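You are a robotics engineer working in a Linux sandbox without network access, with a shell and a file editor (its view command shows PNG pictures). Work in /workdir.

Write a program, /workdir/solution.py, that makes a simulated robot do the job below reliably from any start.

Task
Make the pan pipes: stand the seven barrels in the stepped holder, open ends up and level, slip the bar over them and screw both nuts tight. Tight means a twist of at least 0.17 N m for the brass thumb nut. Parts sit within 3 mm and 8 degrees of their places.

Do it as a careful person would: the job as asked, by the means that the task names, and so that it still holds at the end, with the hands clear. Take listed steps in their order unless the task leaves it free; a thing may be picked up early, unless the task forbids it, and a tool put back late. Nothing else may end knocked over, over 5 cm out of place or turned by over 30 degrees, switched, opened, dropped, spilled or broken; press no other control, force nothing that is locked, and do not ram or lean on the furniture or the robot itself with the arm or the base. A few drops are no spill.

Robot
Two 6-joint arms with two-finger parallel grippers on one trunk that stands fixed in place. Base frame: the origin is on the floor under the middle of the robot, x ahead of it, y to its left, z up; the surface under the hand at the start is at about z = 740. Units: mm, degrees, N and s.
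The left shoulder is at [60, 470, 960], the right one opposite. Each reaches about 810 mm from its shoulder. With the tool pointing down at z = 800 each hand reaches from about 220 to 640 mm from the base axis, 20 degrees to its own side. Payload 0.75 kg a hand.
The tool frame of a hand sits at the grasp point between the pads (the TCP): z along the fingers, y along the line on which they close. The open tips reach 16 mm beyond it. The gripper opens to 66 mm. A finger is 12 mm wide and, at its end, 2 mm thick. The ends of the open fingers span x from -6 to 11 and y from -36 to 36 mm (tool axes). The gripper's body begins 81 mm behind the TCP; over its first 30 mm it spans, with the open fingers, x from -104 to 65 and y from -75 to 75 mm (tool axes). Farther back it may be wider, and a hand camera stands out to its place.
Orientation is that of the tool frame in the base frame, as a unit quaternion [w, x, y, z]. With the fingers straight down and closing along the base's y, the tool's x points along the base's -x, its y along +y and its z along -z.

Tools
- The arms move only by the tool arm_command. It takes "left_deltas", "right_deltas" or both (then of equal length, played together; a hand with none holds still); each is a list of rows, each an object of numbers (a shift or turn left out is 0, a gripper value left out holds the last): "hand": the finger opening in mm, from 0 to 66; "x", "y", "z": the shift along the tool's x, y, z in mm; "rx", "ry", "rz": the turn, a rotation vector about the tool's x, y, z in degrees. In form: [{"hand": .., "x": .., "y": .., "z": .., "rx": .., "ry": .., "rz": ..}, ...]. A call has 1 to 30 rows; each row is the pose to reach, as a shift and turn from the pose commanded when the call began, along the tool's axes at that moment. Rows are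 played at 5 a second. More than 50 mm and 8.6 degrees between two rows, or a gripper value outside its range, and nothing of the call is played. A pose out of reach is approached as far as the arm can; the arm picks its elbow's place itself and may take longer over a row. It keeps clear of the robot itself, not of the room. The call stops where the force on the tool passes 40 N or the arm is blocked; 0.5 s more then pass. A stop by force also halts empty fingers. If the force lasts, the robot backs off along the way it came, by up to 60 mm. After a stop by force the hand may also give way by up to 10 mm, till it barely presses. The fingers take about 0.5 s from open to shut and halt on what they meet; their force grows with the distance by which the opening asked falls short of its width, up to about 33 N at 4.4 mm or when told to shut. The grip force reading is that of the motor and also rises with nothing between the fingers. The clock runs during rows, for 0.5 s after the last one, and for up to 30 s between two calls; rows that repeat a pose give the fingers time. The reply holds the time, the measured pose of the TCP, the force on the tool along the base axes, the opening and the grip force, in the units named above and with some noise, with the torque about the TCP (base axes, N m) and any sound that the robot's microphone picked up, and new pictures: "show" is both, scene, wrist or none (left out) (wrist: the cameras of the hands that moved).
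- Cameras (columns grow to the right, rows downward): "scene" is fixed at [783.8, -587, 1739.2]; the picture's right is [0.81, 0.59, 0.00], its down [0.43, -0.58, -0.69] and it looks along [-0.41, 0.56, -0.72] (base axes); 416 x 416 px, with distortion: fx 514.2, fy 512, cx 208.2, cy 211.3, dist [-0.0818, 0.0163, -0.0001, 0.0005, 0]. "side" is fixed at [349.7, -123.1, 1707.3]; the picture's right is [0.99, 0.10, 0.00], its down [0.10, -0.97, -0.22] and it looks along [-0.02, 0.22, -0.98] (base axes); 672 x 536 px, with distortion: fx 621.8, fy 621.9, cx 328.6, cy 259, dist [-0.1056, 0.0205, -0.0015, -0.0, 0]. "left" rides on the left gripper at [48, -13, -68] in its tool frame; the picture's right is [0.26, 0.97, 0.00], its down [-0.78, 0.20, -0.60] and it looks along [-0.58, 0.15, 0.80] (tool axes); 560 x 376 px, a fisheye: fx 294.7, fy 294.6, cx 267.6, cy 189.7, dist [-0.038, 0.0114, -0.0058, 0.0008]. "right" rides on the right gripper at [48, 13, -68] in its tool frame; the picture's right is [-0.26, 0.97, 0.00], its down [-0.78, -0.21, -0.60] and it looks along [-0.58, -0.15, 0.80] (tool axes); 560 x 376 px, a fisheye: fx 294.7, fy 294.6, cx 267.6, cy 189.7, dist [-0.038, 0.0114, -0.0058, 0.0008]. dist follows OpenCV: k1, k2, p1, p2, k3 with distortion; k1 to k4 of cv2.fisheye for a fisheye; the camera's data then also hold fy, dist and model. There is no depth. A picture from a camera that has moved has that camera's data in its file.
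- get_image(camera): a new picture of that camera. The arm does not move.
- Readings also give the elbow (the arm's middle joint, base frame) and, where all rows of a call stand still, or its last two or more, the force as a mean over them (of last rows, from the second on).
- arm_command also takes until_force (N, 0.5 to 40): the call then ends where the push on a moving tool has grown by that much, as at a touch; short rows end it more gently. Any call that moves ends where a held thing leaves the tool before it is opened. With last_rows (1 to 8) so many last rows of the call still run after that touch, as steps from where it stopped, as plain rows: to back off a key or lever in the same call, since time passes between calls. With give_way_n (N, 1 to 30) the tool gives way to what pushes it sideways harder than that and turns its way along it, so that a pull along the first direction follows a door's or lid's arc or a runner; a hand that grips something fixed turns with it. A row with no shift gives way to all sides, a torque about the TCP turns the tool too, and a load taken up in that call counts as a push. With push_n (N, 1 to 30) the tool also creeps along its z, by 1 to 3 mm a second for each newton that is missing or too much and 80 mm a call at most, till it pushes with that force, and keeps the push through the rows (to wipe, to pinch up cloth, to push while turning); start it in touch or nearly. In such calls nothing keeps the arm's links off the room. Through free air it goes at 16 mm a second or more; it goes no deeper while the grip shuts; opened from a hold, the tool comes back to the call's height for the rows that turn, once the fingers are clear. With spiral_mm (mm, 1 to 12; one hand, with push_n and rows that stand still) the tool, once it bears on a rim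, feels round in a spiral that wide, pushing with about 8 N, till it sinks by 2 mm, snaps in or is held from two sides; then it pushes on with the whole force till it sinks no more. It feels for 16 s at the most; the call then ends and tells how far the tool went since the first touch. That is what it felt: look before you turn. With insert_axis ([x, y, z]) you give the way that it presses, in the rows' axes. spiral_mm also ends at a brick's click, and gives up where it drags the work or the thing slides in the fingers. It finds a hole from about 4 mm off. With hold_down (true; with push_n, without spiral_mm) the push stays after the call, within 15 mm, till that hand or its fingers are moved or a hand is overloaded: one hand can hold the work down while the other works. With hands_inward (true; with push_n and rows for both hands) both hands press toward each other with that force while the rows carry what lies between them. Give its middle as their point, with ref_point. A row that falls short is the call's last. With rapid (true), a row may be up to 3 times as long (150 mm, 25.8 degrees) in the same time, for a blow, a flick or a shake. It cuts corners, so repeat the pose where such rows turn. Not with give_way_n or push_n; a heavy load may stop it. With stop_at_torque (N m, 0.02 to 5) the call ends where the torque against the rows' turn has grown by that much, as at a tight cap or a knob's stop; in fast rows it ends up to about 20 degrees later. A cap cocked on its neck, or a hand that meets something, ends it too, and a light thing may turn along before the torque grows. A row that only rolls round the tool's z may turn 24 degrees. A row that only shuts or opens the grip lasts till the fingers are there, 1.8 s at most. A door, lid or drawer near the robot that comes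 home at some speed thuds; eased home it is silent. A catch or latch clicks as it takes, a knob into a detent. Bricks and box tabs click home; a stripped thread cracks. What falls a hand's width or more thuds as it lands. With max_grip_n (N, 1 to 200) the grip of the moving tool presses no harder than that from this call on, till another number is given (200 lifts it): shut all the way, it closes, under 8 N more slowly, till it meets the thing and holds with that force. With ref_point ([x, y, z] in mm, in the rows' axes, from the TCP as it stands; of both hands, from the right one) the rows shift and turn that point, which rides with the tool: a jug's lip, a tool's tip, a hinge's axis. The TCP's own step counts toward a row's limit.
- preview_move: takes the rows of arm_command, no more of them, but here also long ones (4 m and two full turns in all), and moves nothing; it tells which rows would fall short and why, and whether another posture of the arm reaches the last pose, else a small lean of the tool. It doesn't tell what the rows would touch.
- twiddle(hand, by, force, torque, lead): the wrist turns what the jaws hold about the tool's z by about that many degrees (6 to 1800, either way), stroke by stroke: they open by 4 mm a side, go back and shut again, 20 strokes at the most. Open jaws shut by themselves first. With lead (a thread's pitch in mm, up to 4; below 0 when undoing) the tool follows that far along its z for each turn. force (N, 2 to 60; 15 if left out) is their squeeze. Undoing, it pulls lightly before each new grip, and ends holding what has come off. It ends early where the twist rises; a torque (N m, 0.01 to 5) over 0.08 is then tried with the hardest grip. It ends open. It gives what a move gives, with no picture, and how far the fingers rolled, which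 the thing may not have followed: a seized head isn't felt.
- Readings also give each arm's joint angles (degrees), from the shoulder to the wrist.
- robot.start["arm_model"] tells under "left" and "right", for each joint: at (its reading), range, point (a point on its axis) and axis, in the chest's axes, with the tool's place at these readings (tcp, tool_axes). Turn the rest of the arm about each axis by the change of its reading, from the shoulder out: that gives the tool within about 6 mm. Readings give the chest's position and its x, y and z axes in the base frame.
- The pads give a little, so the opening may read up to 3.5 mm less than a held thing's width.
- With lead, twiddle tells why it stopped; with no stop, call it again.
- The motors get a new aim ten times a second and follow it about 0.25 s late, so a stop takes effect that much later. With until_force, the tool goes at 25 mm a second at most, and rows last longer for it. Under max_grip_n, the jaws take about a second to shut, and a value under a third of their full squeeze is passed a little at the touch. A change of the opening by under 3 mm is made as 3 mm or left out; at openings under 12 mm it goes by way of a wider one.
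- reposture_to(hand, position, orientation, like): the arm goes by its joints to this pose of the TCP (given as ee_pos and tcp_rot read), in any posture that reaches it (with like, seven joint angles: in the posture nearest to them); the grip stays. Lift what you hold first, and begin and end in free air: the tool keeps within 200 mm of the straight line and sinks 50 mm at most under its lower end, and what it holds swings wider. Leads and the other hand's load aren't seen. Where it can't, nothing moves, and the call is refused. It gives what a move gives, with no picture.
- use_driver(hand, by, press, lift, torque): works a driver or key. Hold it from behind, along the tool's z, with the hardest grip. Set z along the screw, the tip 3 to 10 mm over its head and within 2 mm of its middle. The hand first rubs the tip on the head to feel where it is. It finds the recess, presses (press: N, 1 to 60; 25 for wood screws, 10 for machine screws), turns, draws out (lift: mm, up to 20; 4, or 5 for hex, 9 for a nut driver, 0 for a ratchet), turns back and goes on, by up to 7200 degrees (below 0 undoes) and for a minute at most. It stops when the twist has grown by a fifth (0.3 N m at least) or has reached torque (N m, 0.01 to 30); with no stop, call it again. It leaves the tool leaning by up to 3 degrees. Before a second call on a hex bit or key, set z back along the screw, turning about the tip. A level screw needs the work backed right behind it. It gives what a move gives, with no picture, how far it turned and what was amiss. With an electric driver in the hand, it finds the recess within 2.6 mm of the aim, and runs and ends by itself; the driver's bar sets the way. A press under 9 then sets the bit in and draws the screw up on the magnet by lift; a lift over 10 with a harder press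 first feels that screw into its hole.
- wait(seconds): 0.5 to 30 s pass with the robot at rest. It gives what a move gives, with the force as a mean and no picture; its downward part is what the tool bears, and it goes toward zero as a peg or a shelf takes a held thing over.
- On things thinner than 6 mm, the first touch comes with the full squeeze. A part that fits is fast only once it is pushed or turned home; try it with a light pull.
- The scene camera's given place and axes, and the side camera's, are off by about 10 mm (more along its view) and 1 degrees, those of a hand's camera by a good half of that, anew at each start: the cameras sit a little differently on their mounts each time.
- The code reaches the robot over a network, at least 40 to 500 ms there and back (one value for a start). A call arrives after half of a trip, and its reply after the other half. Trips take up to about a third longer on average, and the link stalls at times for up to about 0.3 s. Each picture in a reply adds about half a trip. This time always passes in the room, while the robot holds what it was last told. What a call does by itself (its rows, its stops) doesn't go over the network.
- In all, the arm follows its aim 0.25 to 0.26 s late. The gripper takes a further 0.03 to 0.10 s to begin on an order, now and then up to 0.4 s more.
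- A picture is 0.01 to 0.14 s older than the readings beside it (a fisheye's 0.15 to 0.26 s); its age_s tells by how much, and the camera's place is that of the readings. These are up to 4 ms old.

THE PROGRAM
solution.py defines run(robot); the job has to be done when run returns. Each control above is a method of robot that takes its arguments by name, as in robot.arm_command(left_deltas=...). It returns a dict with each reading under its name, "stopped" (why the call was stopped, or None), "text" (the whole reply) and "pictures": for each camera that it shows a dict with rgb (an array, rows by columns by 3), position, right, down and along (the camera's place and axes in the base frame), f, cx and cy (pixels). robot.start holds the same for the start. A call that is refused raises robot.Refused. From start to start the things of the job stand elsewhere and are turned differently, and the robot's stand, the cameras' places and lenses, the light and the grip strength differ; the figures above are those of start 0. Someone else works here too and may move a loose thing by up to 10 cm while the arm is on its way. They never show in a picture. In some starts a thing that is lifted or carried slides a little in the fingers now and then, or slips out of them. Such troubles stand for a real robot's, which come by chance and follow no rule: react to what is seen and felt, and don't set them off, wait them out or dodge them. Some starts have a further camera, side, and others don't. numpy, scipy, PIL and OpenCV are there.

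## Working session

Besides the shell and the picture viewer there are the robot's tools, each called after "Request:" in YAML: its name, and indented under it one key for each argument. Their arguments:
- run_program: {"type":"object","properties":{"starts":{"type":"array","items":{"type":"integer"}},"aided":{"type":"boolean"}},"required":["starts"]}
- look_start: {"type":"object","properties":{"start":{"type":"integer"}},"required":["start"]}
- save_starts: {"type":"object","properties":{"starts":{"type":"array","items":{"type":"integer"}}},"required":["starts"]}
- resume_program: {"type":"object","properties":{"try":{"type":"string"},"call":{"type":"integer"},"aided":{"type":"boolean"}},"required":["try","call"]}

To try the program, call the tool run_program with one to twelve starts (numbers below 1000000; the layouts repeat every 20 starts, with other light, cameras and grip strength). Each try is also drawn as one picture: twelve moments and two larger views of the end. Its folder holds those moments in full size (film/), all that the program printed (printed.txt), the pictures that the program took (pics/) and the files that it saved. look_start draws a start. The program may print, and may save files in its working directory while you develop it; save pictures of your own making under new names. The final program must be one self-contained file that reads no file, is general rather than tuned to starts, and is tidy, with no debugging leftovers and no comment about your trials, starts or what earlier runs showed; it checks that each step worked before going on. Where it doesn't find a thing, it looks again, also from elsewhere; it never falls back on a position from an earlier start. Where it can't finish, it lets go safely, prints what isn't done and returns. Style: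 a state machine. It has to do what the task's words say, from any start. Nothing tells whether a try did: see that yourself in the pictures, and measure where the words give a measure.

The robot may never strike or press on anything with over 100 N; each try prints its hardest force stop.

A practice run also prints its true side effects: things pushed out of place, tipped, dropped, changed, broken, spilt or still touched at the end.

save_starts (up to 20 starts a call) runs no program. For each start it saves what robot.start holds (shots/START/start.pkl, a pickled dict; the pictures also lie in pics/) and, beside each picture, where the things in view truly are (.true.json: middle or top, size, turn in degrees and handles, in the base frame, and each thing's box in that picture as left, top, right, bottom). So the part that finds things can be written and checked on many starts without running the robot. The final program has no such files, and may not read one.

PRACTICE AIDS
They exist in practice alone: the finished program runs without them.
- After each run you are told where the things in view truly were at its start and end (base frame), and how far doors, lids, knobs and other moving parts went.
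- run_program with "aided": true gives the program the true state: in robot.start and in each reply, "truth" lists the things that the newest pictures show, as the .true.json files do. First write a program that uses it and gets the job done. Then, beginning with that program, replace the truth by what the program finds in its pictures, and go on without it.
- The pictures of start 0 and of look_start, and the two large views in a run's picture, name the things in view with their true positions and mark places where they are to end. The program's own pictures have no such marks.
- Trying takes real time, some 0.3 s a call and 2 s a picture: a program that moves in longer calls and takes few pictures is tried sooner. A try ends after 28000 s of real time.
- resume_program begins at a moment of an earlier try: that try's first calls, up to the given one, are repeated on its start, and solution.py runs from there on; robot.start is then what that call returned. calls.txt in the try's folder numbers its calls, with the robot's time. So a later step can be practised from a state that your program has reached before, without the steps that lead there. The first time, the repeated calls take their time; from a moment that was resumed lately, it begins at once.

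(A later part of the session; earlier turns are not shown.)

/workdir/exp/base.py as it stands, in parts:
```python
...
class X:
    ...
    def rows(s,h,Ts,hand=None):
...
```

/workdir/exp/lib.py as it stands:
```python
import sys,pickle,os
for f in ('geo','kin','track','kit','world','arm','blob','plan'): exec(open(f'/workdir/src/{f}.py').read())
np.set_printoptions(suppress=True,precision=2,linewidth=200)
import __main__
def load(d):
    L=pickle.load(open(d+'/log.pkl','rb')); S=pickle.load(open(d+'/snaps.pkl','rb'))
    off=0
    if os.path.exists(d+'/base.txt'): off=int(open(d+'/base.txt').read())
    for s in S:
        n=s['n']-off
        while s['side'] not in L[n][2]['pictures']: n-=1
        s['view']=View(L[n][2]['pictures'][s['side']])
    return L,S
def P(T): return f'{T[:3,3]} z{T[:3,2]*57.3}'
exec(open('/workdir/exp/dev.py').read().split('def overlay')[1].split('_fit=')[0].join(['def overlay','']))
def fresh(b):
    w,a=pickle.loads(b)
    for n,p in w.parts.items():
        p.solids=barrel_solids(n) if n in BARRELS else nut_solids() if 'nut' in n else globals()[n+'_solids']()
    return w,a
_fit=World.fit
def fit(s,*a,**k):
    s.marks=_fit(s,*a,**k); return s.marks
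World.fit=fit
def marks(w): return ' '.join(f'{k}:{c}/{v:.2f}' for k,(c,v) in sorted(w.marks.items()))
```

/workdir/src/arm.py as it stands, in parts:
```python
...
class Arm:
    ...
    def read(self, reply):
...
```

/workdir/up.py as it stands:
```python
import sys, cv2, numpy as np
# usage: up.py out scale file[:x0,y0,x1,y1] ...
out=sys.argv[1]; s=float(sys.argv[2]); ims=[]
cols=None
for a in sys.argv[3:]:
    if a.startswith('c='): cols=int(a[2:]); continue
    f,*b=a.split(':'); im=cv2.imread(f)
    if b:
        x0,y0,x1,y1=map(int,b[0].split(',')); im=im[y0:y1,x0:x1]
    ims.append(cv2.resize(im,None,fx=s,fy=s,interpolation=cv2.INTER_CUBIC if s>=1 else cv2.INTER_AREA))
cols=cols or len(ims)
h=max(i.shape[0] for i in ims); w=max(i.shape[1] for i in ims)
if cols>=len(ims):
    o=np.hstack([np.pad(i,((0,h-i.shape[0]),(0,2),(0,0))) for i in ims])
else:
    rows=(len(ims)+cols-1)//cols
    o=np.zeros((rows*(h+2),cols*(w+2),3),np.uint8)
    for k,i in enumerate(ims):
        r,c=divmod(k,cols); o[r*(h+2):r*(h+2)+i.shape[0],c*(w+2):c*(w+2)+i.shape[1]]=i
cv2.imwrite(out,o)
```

```bash
cd /workdir; cat > tmp/k2.py <<'E'
exec(open('/workdir/exp/lib.py').read())
run=sys.argv[1]; L=pickle.load(open(f'runs/{run}/log.pkl','rb'))
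for n in range(int(sys.argv[2]),int(sys.argv[3])+1):
    name,k,o=L[n]
    if name!='arm_command': print(n,name); continue
    s='left' if 'left_deltas' in k else 'right'; rows=k[s+'_deltas']; row=rows[-1]
    tr=[(t['name'][:9],t['centre'],t.get('turn')) for t in o.get('truth') or [] if any(x in t['name'] for x in sys.argv[4:])]
    print(n,s[0],len(rows),np.array([row[x] for x in ('x','y','z','rx','ry','rz')]).round(0),row.get('hand',''),'p',np.array(o[s+'_ee_pos']),'q',np.array(o[s+'_joint angles'])[[0,1,3,4,5,6]],'F',o[s+'_force'],o[s+'_moment'],o[s+'_grip_width'],o[s+'_grip_force'],(o['stopped'] or '')[8:60],tr)
E
python3 tmp/k2.py 025_start4 394 412 board holder nut | cut -c1-330; python3 tmp/k2.py 025_start4 843 846;python3 tmp/k2.py 025_start4 1022 1024; python3 tmp/k2.py 025_start2 1062 1064; python3 tmp/k2.py 025_start2 1199 1201;  python3 tmp/k2.py 025_start2 805 808
```

```text
394 l 4 [ 1. -2.  4.  0.  0.  0.]  p [439.9 235.3 871.1] q [ 30.1  24.7  92.5   4.1  62.8 166. ] F [-4.0, -0.1, 0.6] [0.06, 0.01, 0.05] 31.5 0.1  [('brass thu', [443.0, 233.0, 858.0], None), ('brass thu', [378.0, -152.0, 747.0], None), ('stepped p', [443.0, 145.0, 806.0], None), ('pan pipes', [398.0, 145.0, 758.0], None)]
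395 l 3 [0. 0. 0. 0. 0. 0.] 0.0 p [439.9 235.2 871. ] q [ 30.   24.7  92.5   4.3  62.8 165.7] F [-2.3, 1.7, 1.7] [0.13, -0.13, 0.05] 23.8 25.8  [('brass thu', [443.0, 233.0, 858.0], None), ('brass thu', [378.0, -152.0, 747.0], None), ('stepped p', [443.0, 145.0, 807.0], None), ('pan pipes', [398.0, 145.0, 758.0], None)]
396 l 22 [ 10.   4.  -3.   1.  -1. 173.]  p [444.5 231.1 871.6] q [30.4 25.6 90.9  3.8 63.3 -5.8] F [-4.7, 3.1, -1.6] [-0.11, -0.06, 0.11] 23.5 25.9  [('brass thu', [443.0, 233.0, 859.0], None), ('brass thu', [378.0, -152.0, 747.0], None), ('stepped p', [443.0, 145.0, 807.0], None), ('pan pipes', [398.0, 145.0, 758.0], None)]
397 l 19 [  9.   3. -17.  -3.  -1. 151.]  p [435.7 232.1 877.6] q [  30.7   23.2   93.6    4.2   62.1 -157.7] F [2.1, -3.4, -6.3] [0.04, -0.1, 0.13] 23.5 26.2  [('brass thu', [440.0, 231.0, 864.0], None), ('brass thu', [378.0, -152.0, 747.0], None), ('stepped p', [442.0, 145.0, 811.0], None), ('pan pipes', [398.0, 145.0, 758.0],
398 l 3 [0. 0. 0. 0. 0. 0.] 31.7 p [438.3 234.5 881.6] q [  30.4   22.7   93.6    3.9   62.  -157.9] F [2.8, -2.2, -1.5] [0.0, 0.1, 0.07] 31.5 0.0  [('brass thu', [443.0, 233.0, 857.0], None), ('brass thu', [378.0, -152.0, 747.0], None), ('stepped p', [443.0, 145.0, 806.0], None), ('pan pipes', [398.0, 145.0, 758.0], None)]
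399 l 7 [  4.   5. -41.  -1.   2.   0.]  p [440.5 233.8 919.1] q [  30.2   19.4   91.1    3.8   66.5 -157.9] F [0.5, -0.3, -4.0] [-0.05, -0.06, 0.03] 31.5 0.1  [('brass thu', [443.0, 233.0, 857.0], None), ('brass thu', [378.0, -152.0, 747.0], None), ('stepped p', [443.0, 145.0, 806.0], None), ('pan pipes', [398.0, 145.0, 758.0],
400 l 22 [   6.   -3.   30.    5.    2. -173.]  p [448.9 231.6 900.3] q [29.9 23.5 88.3  4.1 67.3 13.5] F [-1.0, 0.3, -1.0] [0.05, -0.06, -0.09] 31.5 0.0  [('brass thu', [443.0, 233.0, 857.0], None), ('brass thu', [378.0, -152.0, 747.0], None), ('stepped p', [443.0, 145.0, 806.0], None), ('pan pipes', [398.0, 145.0, 758.0], None
401 l 21 [  11.   -4.  -15.    3.    0. -151.]  p [438.8 232.9 909.4] q [ 30.2  20.4  91.6   4.5  65.7 165.7] F [5.3, -2.5, -0.9] [0.06, 0.02, -0.1] 31.5 0.0  [('brass thu', [443.0, 233.0, 857.0], None), ('brass thu', [378.0, -152.0, 747.0], None), ('stepped p', [443.0, 145.0, 806.0], None), ('pan pipes', [398.0, 145.0, 758.0], 
402 l 8 [-7. -6. 35.  0. -3. -1.]  p [437.6 236.6 883.7] q [ 30.2  23.1  92.5   3.8  64.2 166.2] F [-1.7, -0.5, 1.4] [0.03, 0.04, 0.0] 31.5 0.0  [('brass thu', [443.0, 233.0, 857.0], None), ('brass thu', [378.0, -152.0, 747.0], None), ('stepped p', [443.0, 145.0, 806.0], None), ('pan pipes', [398.0, 145.0, 758.0], None)]
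403 l 6 [2. 2. 8. 0. 0. 0.]  p [439.8 235.8 877.5] q [ 30.2  23.8  92.6   3.8  63.2 166.4] F [-0.2, -0.1, 2.2] [0.03, 0.06, -0.08] 31.5 0.0  [('brass thu', [443.0, 233.0, 857.0], None), ('brass thu', [378.0, -152.0, 747.0], None), ('stepped p', [443.0, 145.0, 806.0], None), ('pan pipes', [398.0, 145.0, 758.0], None)]
404 l 4 [2. 1. 5. 0. 0. 0.]  p [439.7 235.2 870.2] q [ 30.2  24.8  92.6   3.8  62.6 166.5] F [-1.3, 1.6, 1.1] [0.02, 0.02, -0.09] 31.5 0.1  [('brass thu', [443.0, 233.0, 857.0], None), ('brass thu', [378.0, -152.0, 747.0], None), ('stepped p', [443.0, 145.0, 806.0], None), ('pan pipes', [398.0, 145.0, 758.0], None)]
405 l 3 [0. 0. 0. 0. 0. 0.] 0.0 p [439.5 234.5 869.9] q [ 30.3  24.8  92.6   3.7  62.5 166.7] F [0.5, 0.2, 2.9] [-0.05, 0.13, -0.05] 23.5 26.4  [('brass thu', [443.0, 233.0, 857.0], None), ('brass thu', [378.0, -152.0, 747.0], None), ('stepped p', [443.0, 145.0, 807.0], None), ('pan pipes', [398.0, 145.0, 758.0], None)]
406 l 22 [  9.  -0.  -4.   1.  -0. 173.]  p [444.6 231.2 870.8] q [30.4 25.7 90.8  3.7 63.4 -5.6] F [-4.0, 2.4, -1.6] [0.06, 0.02, 0.09] 23.5 26.2  [('brass thu', [444.0, 233.0, 858.0], None), ('brass thu', [378.0, -152.0, 747.0], None), ('stepped p', [443.0, 145.0, 807.0], None), ('pan pipes', [398.0, 145.0, 758.0], None)]
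407 l 19 [  9.   2. -16.  -3.  -1. 151.]  p [448.1 231.2 885.5] q [  30.1   22.7   92.8    3.9   60.5 -158. ] F [-1.9, 1.9, -0.9] [-0.03, -0.08, 0.0] 0.0 18.1 in row 19 (left hand): the held thing left the tool; [('brass thu', [434.0, 232.0, 865.0], None), ('brass thu', [378.0, -152.0, 747.0], None), ('stepped p', [438.0, 146.0,
408 l 2 [0. 0. 0. 0. 0. 0.] 31.7 p [448.4 231.1 885.5] q [  30.1   22.7   92.8    3.9   60.4 -158. ] F [1.6, -1.0, 0.7] [0.08, -0.03, 0.0] 31.9 0.1  [('brass thu', [439.0, 236.0, 857.0], None), ('brass thu', [378.0, -152.0, 747.0], None), ('stepped p', [440.0, 148.0, 806.0], None), ('pan pipes', [395.0, 147.0, 758.0], None)]
409 l 2 [  5.   5. -32.  -1.   2.   0.]  p [448.3 230.6 909.1] q [  30.1   20.7   91.1    4.    63.6 -158. ] F [0.3, -0.7, -2.8] [-0.01, -0.05, -0.02] 31.9 0.1  [('brass thu', [439.0, 236.0, 857.0], None), ('brass thu', [378.0, -152.0, 747.0], None), ('stepped p', [440.0, 148.0, 806.0], None), ('pan pipes', [395.0, 147.0, 758.0]
410 l 30 [  -6.   -2.   17.    5.    1. -163.] 31.7 p [446.6 230.7 902.3] q [30.1 22.3 90.   4.2 65.5  4.2] F [-4.7, 3.5, -1.1] [-0.08, -0.04, -0.02] 31.9 0.0  [('brass thu', [439.0, 236.0, 857.0], None), ('brass thu', [378.0, -152.0, 747.0], None), ('stepped p', [440.0, 148.0, 806.0], None), ('pan pipes', [395.0, 147.0, 758.0],
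411 l 30 [   5.   -1.    3.   -3.    1. -162.] 31.7 p [442.5 231.7 898.6] q [ 30.1  22.9  89.7   4.5  66.9 166. ] F [-0.4, 0.4, 1.6] [-0.01, 0.09, -0.07] 31.9 0.1  [('brass thu', [439.0, 236.0, 857.0], None), ('brass thu', [378.0, -152.0, 747.0], None), ('stepped p', [440.0, 148.0, 806.0], None), ('pan pipes', [395.0, 147.0, 758
412 l 3 [ -4.  -0. -11.   1.   2.   1.]  p [441.1 234.3 902.4] q [ 30.1  21.6  91.    4.   65.9 166.1] F [5.4, -3.0, -1.5] [0.02, 0.08, 0.09] 31.9 0.1  [('brass thu', [439.0, 236.0, 857.0], None), ('brass thu', [378.0, -152.0, 747.0], None), ('stepped p', [440.0, 148.0, 806.0], None), ('pan pipes', [395.0, 147.0, 758.0], None)]
843 r 15 [174.  98.  -7.   6.  12. -30.] 66.0 p [ 231.3 -351.7  935.6] q [ 39.  -11.3 129.   -4.7  79.1  -5.7] F [3.7, 2.8, 0.4] [0.02, -0.09, 0.0] 66.0 0.0  []
844 r 14 [  49. -180. -116.   -9.  -13.   49.]  p [ 346.5 -477.5 1063.7] q [ -0.6 -12.3 102.8  -1.3  91.7   1.3] F [0.0, 1.2, -2.6] [-0.07, -0.05, 0.06] 66.0 0.1  []
845 l 17 [ 94. 210. 137.  -2.   1. -48.] 66.0 p [269.7 655.7 920.4] q [-43.9  -6.8 125.8   3.7  62.8  -0.1] F [2.2, -3.6, 4.7] [0.86, -0.09, -0.37] 66.0 0.0  []
846 l 18 [-205. -186.   -8.    2.  -17.   15.] 66.0 p [305.8 659.8 916.6] q [-39.7  -1.3 120.3   3.5  62.5   1.4] F [3.2, 2.1, -1.0] [0.07, 0.0, -0.01] 66.0 0.1 in row 6 (left hand): the force on the tool passed i []
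1022 r 20 [ 296.  -77. -209.    2.   15.   17.]  p [ 346.9 -485.4 1061.6] q [ -1.5 -12.5 103.4  -2.3  90.8   1.3] F [4.7, -0.2, 1.3] [0.05, 0.0, 0.04] 66.0 0.1  []
1023 l 17 [ 50. 207. 138.   1.   1. -50.] 66.0 p [312.9 652.5 922.3] q [-38.8  -1.9 119.8   5.2  63.2   6.2] F [2.8, -5.1, 4.6] [0.88, -0.03, -0.35] 66.0 0.1  []
1024 l 30 [-288. -205.  -10.   35.   12. -122.] 66.0 p [347.2 641.7 922.2] q [-35.2   2.1 115.2   8.2  64.   15.2] F [2.7, 1.7, 0.9] [-0.03, 0.02, 0.06] 66.0 0.1 in row 7 (left hand): the force on the tool passed i []
1062 r 16 [ 194.  -38. -194.    2.   14.   -1.]  p [ 354.4 -476.1 1062.8] q [ -1.6 -12.6 103.3   0.6  88.8   0.3] F [5.6, 1.1, 2.9] [-0.03, -0.08, -0.05] 65.6 0.0  []
1063 l 13 [-44. 104. 134.   1.  15. -17.] 66.0 p [404.8 567.8 933.6] q [-15.3  12.7  99.   -1.   81.2   0.3] F [-5.0, -8.1, 3.8] [1.03, -0.27, 0.01] 66.0 0.0  []
1064 l 10 [ 68.  87.  30.   5.  19. -12.] 66.0 p [371.8 561.7 924.4] q [-16.1  15.4  99.8  -0.4  89.6  -2.3] F [-1.8, -0.3, -0.2] [0.0, -0.09, 0.03] 66.0 0.0 in row 7 (left hand): the arm was blocked; the comma []
1199 l 12 [ 97.  26. 138.  -1.  18.   0.] 66.0 p [262.3 491.8 922.4] q [ -4.  -11.7 131.9  -2.3  75.3  -3.3] F [0.6, 0.2, 2.3] [-0.04, 0.03, 0.0] 66.0 0.0  []
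1200 l 10 [-46. 114. -25.   2. -18. -15.] 66.0 p [311.1 569.6 930.2] q [-23.1 -10.1 127.    2.2  64.1 -11.3] F [-13.5, -35.0, 3.9] [3.54, -0.97, 1.03] 66.0 0.0  []
1201 l 17 [-253.  -67.    6.    2.  -16.   16.] 66.0 p [444.2 569.4 939.9] q [-16.5   7.  105.1   4.6  61.4 -15.3] F [6.4, 1.6, -1.3] [0.01, -0.06, -0.06] 66.0 0.1 in row 9 (left hand): the force on the tool passed i []
805 l 24 [-200.  343.  -54.   -0.  -29.  -48.] 66.0 p [603.5 411.7 927.8] q [ 7.1 30.3 72.8 -3.1 62.   8.6] F [-8.6, 0.8, -1.7] [-0.04, 0.09, -0.03] 66.0 0.1  []
806 l 11 [-44.  98.  14.  -4.   0. -15.] 66.0 p [648.9 507.7 926.8] q [-2.2 40.8 54.7 -4.5 70.1 14.7] F [-11.3, -1.1, -1.9] [-0.04, -0.06, -0.05] 66.0 0.0  []
807 l 13 [ 97. 145. -37.   1.  30. -14.] 66.0 p [530.1 560.7 935.6] q [-12.7  37.1  59.6   4.3  97.3   9.9] F [12.1, -15.4, -0.8] [1.41, 0.77, -0.99] 66.0 0.0  []
808 l 19 [205. 121.  58.   4.  15. -14.] 66.0 p [446.9 555.7 945.4] q [-15.3  23.2  82.2   5.7  94.1   7.8] F [-6.2, -1.8, -0.8] [0.03, 0.1, 0.05] 66.0 0.1 in row 10 (left hand): the arm was blocked (hand on  []
```

```bash
cd /workdir; ls runs/025_start4/pics | awk '$0+0>840 && $0+0<848'; ls runs/025_start2/pics | awk '$0+0>804 && $0+0<809';  python3 up.py v/a.png 1.3 shots/4/pics/000_scene.png runs/025_start4/pics/845_left.png runs/025_start2/pics/806_left.png runs/025_start2/pics/807_left.png c=2
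```

```text
841_right.json
841_right.png
844_left.json
844_left.png
845_left.json
845_left.png
846_left.json
846_left.png
847_left.json
847_left.png
805_right.json
805_right.png
806_right.json
806_right.png[ WARN:0@0.032] global loadsave.cpp:275 findDecoder imread_('runs/025_start2/pics/806_left.png'): can't open/read file: check file path/integrity
Traceback (most recent call last):
  File "/workdir/up.py", line 10, in <module>
    ims.append(cv2.resize(im,None,fx=s,fy=s,interpolation=cv2.INTER_CUBIC if s>=1 else cv2.INTER_AREA))
               ~~~~~~~~~~^^^^^^^^^^^^^^^^^^^^^^^^^^^^^^^^^^^^^^^^^^^^^^^^^^^^^^^^^^^^^^^^^^^^^^^^^^^^^
cv2.error: OpenCV(4.12.0) /io/opencv/modules/imgproc/src/resize.cpp:4208: error: (-215:Assertion failed) !ssize.empty() in function 'resize'
```

View /workdir/v/a.png

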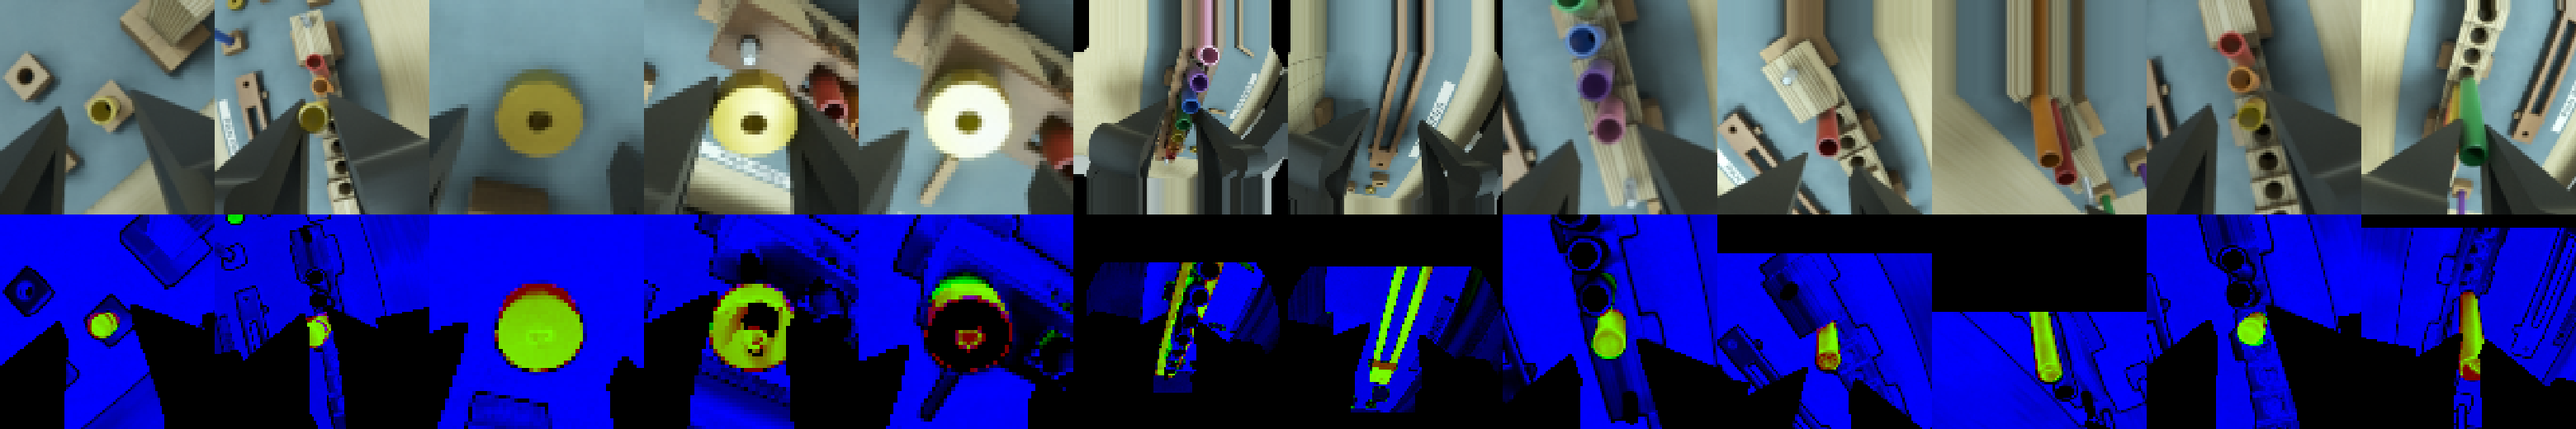

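```bash
cd /workdir; ls; cat mk.sh; wc -l src/*.py exp/dev.py; cat src/geo.py src/kin.py src/track.py src/kit.py
```

```text
dump.py
exp
mk.sh
old
pics
runs
shots
solution.py
src
start0
tmp
up.py
v
#!/bin/bash
# mk.sh final | mk.sh [extra files] (dev build)
cd /workdir; S="src/geo.py src/kin.py src/track.py src/kit.py src/world.py src/blob.py src/arm.py src/plan.py src/job.py"
if [ "$1" = final ]; then cat $S > solution.py; else cat $S exp/dev.py "$@" > solution.py; fi
python3 -c "exec(open('solution.py').read())"
  185 src/arm.py
  121 src/blob.py
  139 src/geo.py
  432 src/job.py
   46 src/kin.py
   97 src/kit.py
  255 src/plan.py
  195 src/track.py
  148 src/world.py
  105 exp/dev.py
 1723 total
import collections
import itertools
import math

import cv2
import numpy as np
from scipy.spatial.transform import Rotation

DEG = math.pi / 180
UP = np.array([0, 0, 1.0])


# ---------------------------------------------------------------- geometry

def unit(v):
    v = np.asarray(v, float)
    return v / np.maximum(np.linalg.norm(v, axis=-1, keepdims=True), 1e-12)


def rot(vector):
    return Rotation.from_rotvec(vector).as_matrix()


def rotvec(matrix):
    return Rotation.from_matrix(matrix).as_rotvec()


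def frame(turn=None, place=(0, 0, 0)):
    pose = np.eye(4)
    pose[:3, 3] = place
    if turn is not None:
        pose[:3, :3] = turn
    return pose


def shifted(x=0.0, y=0.0, z=0.0):
    return frame(None, (x, y, z))


def yawed(angle, place=(0, 0, 0)):
    return frame(rot([0, 0, angle]), place)


def squared_up(axes, place):
    u, _, vt = np.linalg.svd(np.array(axes, float).T)
    return frame(u @ vt, place)


def inv(pose):
    return frame(pose[:3, :3].T, -pose[:3, :3].T @ pose[:3, 3])


def apply(pose, points):
    return np.asarray(points, float) @ pose[:3, :3].T + pose[:3, 3]


def twist(step):
    return frame(rot(step[3:]), step[:3])


def adjoint(pose):
    turn = pose[:3, :3]
    return np.block([[turn, np.cross(pose[:3, 3], turn.T).T], [0 * turn, turn]])


def difference(a, b):
    """Shift and turn that lead from pose a to pose b, in the axes that both are given in."""
    return np.r_[b[:3, 3] - a[:3, 3], rotvec(b[:3, :3] @ a[:3, :3].T)]


def line(a, b, pace, turn=3 * DEG):
    """Evenly spaced poses from a (left out) to b."""
    way = difference(a, b)
    count = max(1, math.ceil(np.linalg.norm(way[:3]) / pace), math.ceil(np.linalg.norm(way[3:]) / turn))
    return [frame(rot(way[3:] * k / count) @ a[:3, :3], a[:3, 3] + way[:3] * k / count) for k in range(1, count + 1)]


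def angle_between(a, b):
    return math.acos(np.clip(unit(a) @ unit(b), -1, 1))


def tilt_of(pose):
    return math.acos(np.clip(pose[2, 2], -1, 1))


def sample(image, pixels):
    if not pixels.size:
        return np.zeros(pixels.shape[:-1] + image.shape[2:])
    flat = pixels.reshape(len(pixels), -1, 2).astype(np.float32)
    values = cv2.remap(image, flat[..., 0], flat[..., 1], cv2.INTER_LINEAR, borderMode=cv2.BORDER_REPLICATE)
    return values.reshape(pixels.shape[:-1] + image.shape[2:])


class View:
    """One picture with its lens."""

    def __init__(self, picture):
        self.rgb = np.asarray(picture['rgb'], np.float32)
        self.focus = np.array([picture['f'], picture.get('fy', picture['f'])])
        self.centre = np.array([picture['cx'], picture['cy']])
        self.k = np.array(picture.get('dist', [0] * 5), float)
        self.fisheye = picture.get('model') == 'fisheye'
        self.given = squared_up([picture['right'], picture['down'], picture['along']], picture['position'])

    def bend(self, s):
        return 1 + s * (self.k[0] + s * (self.k[1] + s * (self.k[2] + s * self.k[3])))

    def project(self, p):
        if self.fisheye:
            r = np.maximum(np.hypot(p[..., 0], p[..., 1]), 1e-9)
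            angle = np.arctan2(r, p[..., 2])
            return p[..., :2] * (angle * self.bend(angle ** 2) / r)[..., None] * self.focus + self.centre
        k, x, y = self.k, p[..., 0] / p[..., 2], p[..., 1] / p[..., 2]
        s = x * x + y * y
        g = 1 + s * (k[0] + s * (k[1] + s * k[4]))
        bent = [x * g + 2 * k[2] * x * y + k[3] * (s + 2 * x * x), y * g + k[2] * (s + 2 * y * y) + 2 * k[3] * x * y]
        return np.stack(bent, -1) * self.focus + self.centre

    def rays(self, pixels):
        q = (np.asarray(pixels, float) - self.centre) / self.focus
        if self.fisheye:
            angle = r = np.maximum(np.linalg.norm(q, axis=-1), 1e-9)
            for _ in range(6):
                angle = r / self.bend(angle ** 2)
            return np.concatenate([q * (np.sin(angle) / r)[..., None], np.cos(angle)[..., None]], -1)
        p = np.concatenate([q, np.ones(q.shape[:-1] + (1,))], -1)
        for _ in range(6):
            p[..., :2] += q - (self.project(p) - self.centre) / self.focus
        return unit(p)

    def glare(self, pixels):
        return sample(self.rgb, pixels)[..., :2].min(-1) > 243

    def sees(self, p):
        pixels, size = self.project(p), np.array(self.rgb.shape[1::-1])
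        inside = (pixels > 5).all(-1) & (pixels < size - 6).all(-1)
        return inside & (p[..., 2] > 5) & (unit(p)[..., 2] > (.56 if self.fisheye else .7))


class Chain:
    """Kinematics of one arm in the base frame."""

    def __init__(self, model, chest):
        self.used = [i for i, axis in enumerate(model['axis']) if np.linalg.norm(axis) > .5]
        self.zero = np.radians(model['at'])[self.used]
        self.limits = np.radians(model['range'])[self.used]
        self.axes = unit(np.array(model['axis'])[self.used])
        self.points = np.array(model['point'])[self.used] + chest
        self.tool = squared_up(model['tool_axes'], np.array(model['tcp']) + chest)
        self.shoulder, self.wrist = self.points[1], apply(inv(self.tool), self.points[4])
        upper = self.points[2] - self.shoulder
        self.upper, self.fore = np.linalg.norm(upper), np.linalg.norm(self.points[4] - self.points[2])
        self.crook = math.atan2(upper @ np.cross(self.axes[1], UP), upper[2]) - self.zero[1]

    def forward(self, q):
        """The tool's pose and its Jacobian."""
        turn, place, axes, points = np.eye(3), np.zeros(3), [], []
        for step, axis, point in zip(rot(self.axes * (q - self.zero)[:, None]), self.axes, self.points):
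            axes.append(turn @ axis)
            points.append(turn @ point + place)
            turn = turn @ step
            place = points[-1] - turn @ point
        pose = frame(turn, place) @ self.tool
        return pose, np.vstack([np.cross(axes, pose[:3, 3] - points).T, np.transpose(axes)])

    def backward(self, goals):
        """Joint angles for many tool poses, elbow up. The arm is straight for those that are too far."""
        way = goals[:, :3, :3] @ self.wrist + goals[:, :3, 3] - self.shoulder
        a, b, c = self.upper, self.fore, np.linalg.norm(way, axis=1)
        swing = np.arctan2(way[:, 1], way[:, 0])
        lift = np.arccos(way[:, 2] / c) - np.arccos(np.clip((a * a + c * c - b * b) / (2 * a * c), -1, 1))
        bend = np.arccos(np.clip((c * c - a * a - b * b) / (2 * a * b), -1, 1))
        m = Rotation.from_euler('ZY', np.c_[swing, lift + bend]).inv().as_matrix() @ goals[:, :3, :3]
        sign = np.sign(self.axes[0, 2])
        return np.c_[sign * swing, lift - self.crook, bend + self.crook, sign * np.arctan2(m[:, 1, 2], m[:, 0, 2]),
                     np.arccos(np.clip(m[:, 2, 2], -1, 1)), sign * np.arctan2(m[:, 2, 1], -m[:, 2, 0])]

    def solve(self, goal):
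        q = self.backward(goal[None])[0]
        for _ in range(2):
            pose, jacobian = self.forward(q)
            q = q + np.clip(np.linalg.lstsq(jacobian, difference(pose, goal), rcond=None)[0], -.02, .02)
        return q


# ---------------------------------------------------------------- finding modelled edges in pictures

PAINT = {'table': (188, 188, 153), 'board': (86, 115, 128), 'ply': (157, 154, 117), 'block': (128, 110, 79),
         'bar': (137, 114, 88), 'hole': (38, 34, 22), 'steel': (150, 155, 160), 'label': (205, 215, 212),
         'finger': (42, 46, 44), 'glare': (255, 255, 215), 'brass': (150, 135, 48), 'pink': (165, 110, 138), 'purple': (100, 72, 143),
         'blue': (58, 85, 150), 'green': (54, 130, 76), 'yellow': (160, 148, 44), 'orange': (165, 105, 39),
         'red': (140, 57, 47)}
PAINTS = list(PAINT)
SHADES = np.log(np.array(list(PAINT.values()), float) + 8)
GLOSSY = PAINTS.index('pink')


class Solid:
    """A convex piece: a prism given by the corners of its two ends, or a cylinder along z."""

    def __init__(self, paint, corners=None, centre=None, radius=0, half=0, traced=True):
        self.paint, self.traced = PAINTS.index(paint), traced
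        self.round = corners is None
        if self.round:
            self.centre, self.radius, self.half = np.array(centre, float), radius, half
            self.reach = math.hypot(radius, half)
            turns = np.arange(16) * math.pi / 8
            self.corners = self.centre + [(radius * math.cos(a), radius * math.sin(a), z)
                                          for z in (-half, half) for a in turns]
            return
        self.corners = np.array(corners, float)
        self.centre = self.corners.mean(0)
        self.reach = np.linalg.norm(self.corners - self.centre, axis=1).max()
        n = len(self.corners) // 2
        ring = [(i, (i + 1) % n) for i in range(n)]
        self.links = np.array(ring + [(a + n, b + n) for a, b in ring] + [(i, i + n) for i in range(n)])
        a, b, c = self.corners[np.array([(0, 1, 2), (n, n + 1, n + 2)] + [(i, j, j + n) for i, j in ring]).T]
        normals = unit(np.cross(b - a, c - a))
        self.normals = normals * np.sign(((a - self.centre) * normals).sum(1))[:, None]
        self.offsets = (a * self.normals).sum(1)

    def hit(self, eye, rays):
        """Distance at which each ray enters the solid; inf where it misses."""
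        if self.round:
            o = eye - self.centre
            a = np.maximum((rays[:, :2] ** 2).sum(1), 1e-12)
            b = rays[:, :2] @ o[:2]
            disc = b * b - a * (o[:2] @ o[:2] - self.radius ** 2)
            root = np.sqrt(np.maximum(disc, 0))
            caps = (np.array([-self.half, self.half]) - o[2]) / (rays[:, 2:] + 1e-12)
            near = np.maximum((-b - root) / a, caps.min(1))
            far = np.where(disc > 0, np.minimum((-b + root) / a, caps.max(1)), -np.inf)
        else:
            slope = rays @ self.normals.T + 1e-12
            at = (self.offsets - self.normals @ eye) / slope
            near, far = np.where(slope < 0, at, -np.inf).max(1), np.where(slope > 0, at, np.inf).min(1)
        return np.where((near < far) & (near > 0), near, np.inf)

    def outline(self, eye, pitch):
        """Points and directions along the edges, about pitch radians apart as seen from eye.

        The sheen of a glossy tube blurs its flanks inward, so these points are numbered in opposite pairs.
        """
        step = max(pitch * np.linalg.norm(self.centre - eye), .5)
        points, tangents, pairs, ends = [], [], [], []
        if self.round:
            n = max(12, int(4 * math.pi * self.radius / step))
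            turns = (np.arange(n) + .5) * 2 * math.pi / n
            ring = np.stack([np.cos(turns), np.sin(turns), 0 * turns], 1)
            for z in [self.half] if self.half < .1 else [self.half, -self.half]:
                points.append(self.centre + ring * self.radius + [0, 0, z])
                tangents.append(np.cross(UP, ring))
                pairs.append(np.zeros(n, int))
            o = eye - self.centre
            if math.hypot(o[0], o[1]) > self.radius * 1.05 and self.half >= .1:
                for side in (-1, 1):
                    a = math.atan2(o[1], o[0]) + side * math.acos(self.radius / math.hypot(o[0], o[1]))
                    p = self.centre + self.radius * np.array([math.cos(a), math.sin(a), 0])
                    ends.append((p - UP * self.half, p + UP * self.half))
        else:
            ends = self.corners[self.links]
        for a, b in ends:
            n = max(1, min(48, int(np.linalg.norm(b - a) / step + 1e-6)))
            points.append(a + ((np.arange(n) + .5) / n)[:, None] * (b - a))
            tangents.append(np.tile(unit(b - a), (n, 1)))
            pairs.append(np.arange(1, n + 1) * (self.paint >= GLOSSY))
        return np.vstack(points), np.vstack(tangents), np.concatenate(pairs)


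def box(paint, xs, ys, zs, traced=True):
    ring = [(xs[0], ys[0]), (xs[1], ys[0]), (xs[1], ys[1]), (xs[0], ys[1])]
    return Solid(paint, [(x, y, z) for z in zs for x, y in ring], traced=traced)


def cylinder(paint, x, y, zs, radius, traced=True):
    return Solid(paint, centre=(x, y, (zs[0] + zs[1]) / 2), radius=radius, half=(zs[1] - zs[0]) / 2, traced=traced)


def opening(x, y, z, radius, traced=True):
    return cylinder('hole', x, y, (z - .03, z + .03), radius, traced)


def cast(parts, rays):
    """Depth, paint and part index of the first thing on each camera ray. A part is (pose in the camera, solids)."""
    depth, paint, owner = np.full(len(rays), np.inf), np.zeros(len(rays), int), np.full(len(rays), -1)
    for index, (pose, solids) in enumerate(parts):
        eye, local = inv(pose)[:3, 3], rays @ pose[:3, :3]
        for solid in solids:
            way = solid.centre - eye
            gap = way @ way - solid.reach ** 2
            near = np.flatnonzero(local @ way > math.sqrt(gap)) if gap > 0 else np.arange(len(rays))
            if len(near):
                at = solid.hit(eye, local[near])
                first = at < depth[near]
                near = near[first]
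                depth[near], paint[near], owner[near] = at[first], solid.paint, index
    return depth, paint, owner


class Edges:
    """Visible edge points of some parts, with the colour step to be expected across each."""

    def __init__(self, view, parts, wanted, pitch):
        found = [(np.zeros((0, 3)), np.zeros((0, 3)), np.zeros(0, int), np.zeros(0, int))]
        for index in wanted:
            pose, solids = parts[index]
            for solid in solids:
                if solid.traced:
                    p, t, pair = solid.outline(inv(pose)[:3, 3], pitch)
                    found.append((apply(pose, p), t @ pose[:3, :3].T, np.full(len(p), index),
                                  np.where(pair, pair + 50 * index, 0)))
        self.point, tangent, self.owner, self.pair = (np.concatenate(a) for a in zip(*found))
        self.pixel = view.project(self.point)
        self.normal = unit(view.project(self.point + tangent * .1) - self.pixel)[:, ::-1] * [1, -1]
        self.keep(view.sees(self.point))
        self.keep(cast(parts, unit(self.point))[0] > np.linalg.norm(self.point, axis=1) - 1.5)
        across = self.pixel[:, None] + self.normal[:, None] * np.array([-3, -.6, .6, 3])[:, None]
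        _, paint, owner = (a.reshape(-1, 4) for a in cast(parts, view.rays(across.reshape(-1, 2))))
        glaring = view.glare(self.pixel[:, None] + self.normal[:, None] * np.array([-4, -4, 4, 4])[:, None])
        paint[glaring & (paint == PAINTS.index('brass'))] = PAINTS.index('glare')
        self.paints = paint[:, 1:3]
        stark = np.isin(self.paints, [PAINTS.index(name) for name in ('hole', 'finger', 'glare')]).any(1) & (self.pair == 0)
        step = SHADES[paint[:, 1]] - SHADES[paint[:, 2]]
        self.weights = unit(step - np.where(stark, 0, .85 + .15 * (self.pair > 0))[:, None] * step.mean(1)[:, None])
        self.contrast = (step * self.weights).sum(1)
        outer, outer_owner = paint[:, [0, 3]], owner[:, [0, 3]]
        rim = (outer == PAINTS.index('hole')) & (outer_owner == owner[:, 1:3]) & (self.paints >= GLOSSY)
        clean = ((outer == self.paints) | rim).all(1)
        own = (owner[:, 1:3] == self.owner[:, None]).any(1)
        self.keep(clean & own & (self.contrast > .2) & (paint != PAINTS.index('steel')).all(1))
        self.keep((self.pair == 0) | (np.bincount(self.pair, minlength=1)[self.pair] == 2))

    def keep(self, which):
        for name, values in vars(self).items():
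            setattr(self, name, values[which])

    def paired(self, values):
        """These values, with those of each pair of points replaced by their mean."""
        sums = np.zeros((self.pair.max() + 1,) + values.shape[1:])
        np.add.at(sums, self.pair, values)
        return np.where((self.pair > 0).reshape((-1,) + (1,) * (values.ndim - 1)), sums[self.pair] / 2, values)

    def search(self, view, reach):
        """Offset along each normal of the matching step within about reach pixels, and whether there is one."""
        soft = self.pair > 0
        reach = reach + 1.5 * soft
        steps = np.arange(-math.ceil(reach.max()) - 4, math.ceil(reach.max()) + 4.01, .5)
        lines = self.pixel[:, None] + self.normal[:, None] * steps[:, None]
        side = self.normal[:, None, ::-1] * [1.3, -1.3]
        colours = sum(sample(view.rgb, lines + k * side) for k in (-1, 0, 1)) / 3
        shade = (np.log(colours + 8) * self.weights[:, None]).sum(2)
        drop = np.where(soft[:, None], shade[:, 3:-13] - shade[:, 13:-3], shade[:, 5:-11] - shade[:, 11:-5])
        drop /= self.contrast[:, None]
        rows, away = np.arange(len(drop)), abs(steps[8:-8]) / reach[:, None]
        best = (np.minimum(drop, 1 + .1 * drop) * np.exp(-.35 * away ** 2) * (away <= 1)).argmax(1)
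        found = (drop[rows, best] > .25) & (abs(steps[best + 8]) < reach - .5)
        near = colours[rows[:, None], best[:, None] + np.arange(17)]
        change = near[:, 2:4].sum(1) - near[:, -4:-2].sum(1)
        mix = (near * (change - soft[:, None] * change.mean(1, keepdims=True))[:, None]).sum(2)
        slope = (mix[:, :-2] - mix[:, 2:]) * (abs(np.arange(-7, 8)) <= 5 + 2 * soft[:, None])
        slope = np.maximum(slope - .4 * slope.max(1, keepdims=True), 0) + 1e-9
        offset = steps[best + 8] + slope @ np.arange(-3.5, 3.6, .5) / slope.sum(1)
        return self.paired(offset), self.paired(found * 1.0) == 1

    def slopes(self, view):
        """How each point's offset along its normal changes with a shift and turn in the camera's frame."""
        moved = view.project(self.point[:, None] + np.eye(3) * .01) - self.pixel[:, None]
        slopes = (moved * self.normal[:, None]).sum(2) / .01
        return self.paired(np.hstack([slopes, np.cross(self.point, slopes)]))

    def best_of(self, view, steps):
        """Of some shifts and turns in the camera's frame, the one that lays the edges best on the picture."""
        shade, scores = cv2.GaussianBlur(np.log(view.rgb + 8), (0, 0), 2), []
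        for some in np.array_split(steps, len(steps) // 400 + 1):
            pixels = view.project(self.point @ rot(some[:, 3:]).transpose(0, 2, 1) + some[:, None, :3])
            drop = sample(shade, pixels - self.normal * 4) - sample(shade, pixels + self.normal * 4)
            scores.append(np.clip((drop * self.weights).sum(2) / self.contrast, -.6, .6).mean(1))
        return steps[np.concatenate(scores).argmax()]


TABLE_Z = 740.0
BOARD_TOP, BOARD_HALF = 11.0, (110, 260)
BARRELS = {'pink': (58.3, 60, -220), 'purple': (65.4, 0, 190), 'blue': (73.4, -60, 130), 'green': (82.4, 60, 220),
           'yellow': (87.3, 60, -160), 'orange': (98.0, 0, -190), 'red': (110.0, 60, 160)}
BARREL_RADIUS, SOCKET_TOP = 6.0, 29.0
HOLDER_AT, BAR_AT = (45, 0, 0), (-50, -20, 19)
HOLE_PITCH, STEP_PLUS_LENGTH, POST_TOP, STUD_TOP, STUD_Y = 17.0, 155.7, 102.0, 122.0, 88.0
HOLE_DEPTH, NUTS = 26.7, {'left nut': STUD_Y, 'right nut': -STUD_Y}
BAR_THICK, NUT_HEIGHT, NUT_COLLAR, NUT_RADIUS = 8.0, 14.0, 4.0, 12.0


def hole_mouth(name):
    return np.array([0, (list(BARRELS).index(name) - 3) * HOLE_PITCH, STEP_PLUS_LENGTH - BARRELS[name][0]])


def board_solids():
    (x, y), top = BOARD_HALF, BOARD_TOP
    solids = [box('board', (-x, x), (-y, y), (top - .5, top)),
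              box('table', (.1 - x, x - .1), (.1 - y, y - .1), (0, top - .5), False),
              box('label', (-105.3, -90.9), (-55, 55), (top, top + .2)),
              box('block', (19.6, 70.4), (-11.8, 11.8), (top, 36))]
    for s in (-1, 1):
        solids += [box('block', (19.6, 70.4), (s * 70.7, s * 112.4), (top, 36)),
                   box('block', (-69.8, -30.2), (s * 70 - 23.7, s * 70 - 16.3), (top, 19))]
    return solids + [box('block', (x - 13.4, x + 13.4), (y - 13.4, y + 13.4), (top, SOCKET_TOP))
                     for _, x, y in BARRELS.values()]


def holder_solids():
    solids = []
    for s in (-1, 1):
        solids += [box('ply', (-13, 13), (s * 59.6, s * 99.9), (BOARD_TOP, POST_TOP)),
                   cylinder('steel', 0, s * STUD_Y, (POST_TOP, STUD_TOP), 3, False)]
    for name in BARRELS:
        _, y, z = hole_mouth(name)
        solids += [box('ply', (-13, 13), (y - HOLE_PITCH / 2, y + HOLE_PITCH / 2), (BOARD_TOP, z)), opening(0, y, z, 6.2)]
    return solids


def bar_solids():
    solids = []
    for s in (-1, 1):
        solids += [box('bar', (-13.8, 13.8), (s * 60.2, s * 99.8), (0, BAR_THICK)),
                   box('bar', (s * 7.5, s * 13.8), (-60.2, 60.2), (0, BAR_THICK)),
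                   opening(0, s * STUD_Y, BAR_THICK, 3.6)]
    return solids


def barrel_solids(name):
    length = BARRELS[name][0]
    return [cylinder(name, 0, 0, (0, length), BARREL_RADIUS - .1), opening(0, 0, length, 4.7, False)]


def nut_solids():
    """The flanks mirror their surroundings, so only the top face and its hole are traced."""
    return [cylinder('brass', 0, 0, (NUT_HEIGHT - .1, NUT_HEIGHT), NUT_RADIUS), opening(0, 0, NUT_HEIGHT, 3.3),
            cylinder('steel', 0, 0, (NUT_COLLAR, NUT_HEIGHT - .1), NUT_RADIUS - .1, False),
            cylinder('steel', 0, 0, (0, NUT_COLLAR), 6.5, False), opening(0, 0, 0, 3.3, False)]


def finger_solids(width):
    """The fingertips, and unpainted blocks that hide what lies behind the knuckles."""
    rings = {15.4: ((-1.4, -.06), (8.6, -.06), (8.6, 1.55), (-1.4, 1.55)),
             -25: ((-16, 4.07), (10.8, 4.07), (16.2, 20.5), (-16, 20.5))}
    solids = []
    for s in (-1, 1):
        solids += [Solid('finger', [(x, s * (width / 2 + y), z) for z, ring in rings.items() for x, y in ring]),
                   box('steel', (-30, 22), (s * (width / 2 + 16), s * (width / 2 + 50)), (-22, -75), False),
                   box('steel', (-30, 12), (s * (width / 2 + 3), s * (width / 2 + 24)), (-23, -75), False)]
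    return solids


def board_guesses(view):
    """The two likeliest poses of the board in the base frame, from its blue outline in one picture."""
    cell, centre, half = 8.0, np.array([420.0, 50.0]), 75
    grid = np.stack(np.meshgrid(*[np.arange(-half, half + 1) * cell] * 2), -1)
    shade = cv2.GaussianBlur(np.log(view.rgb + 8), (0, 0), 1)
    blue = shade[..., 2] - shade[..., 0]
    x, y = np.meshgrid(np.arange(-18, 19) * cell, np.arange(-37, 38) * cell)
    outside = np.maximum(abs(x) - BOARD_HALF[0], abs(y) - BOARD_HALF[1])
    inner, outer = (outside < -6) & (outside > -30), (outside > 6) & (outside < 30)
    pattern = (inner / inner.sum() - outer / outer.sum()).astype(np.float32)
    best = (-np.inf,)
    for angle in np.radians(np.arange(-90, 90, 3)):
        plane = yawed(angle, [*centre, TABLE_Z + BOARD_TOP])
        points = apply(inv(view.given) @ plane, np.dstack([grid, 0 * grid[..., 0]]))
        seen = view.sees(points)
        values = sample(blue, view.project(points))
        if seen.sum() < 200:
            continue
        flat = np.clip(values - np.percentile(values[seen], 15) - .3, -.25, .25) * seen
        _, score, _, (i, j) = cv2.minMaxLoc(cv2.matchTemplate(flat.astype(np.float32), pattern, cv2.TM_CCORR))
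        if score > best[0]:
            best = (score, plane @ frame(None, [*grid[j + 37, i + 18], -BOARD_TOP]))
    return [best[1], best[1] @ yawed(math.pi)] if len(best) > 1 else []
```

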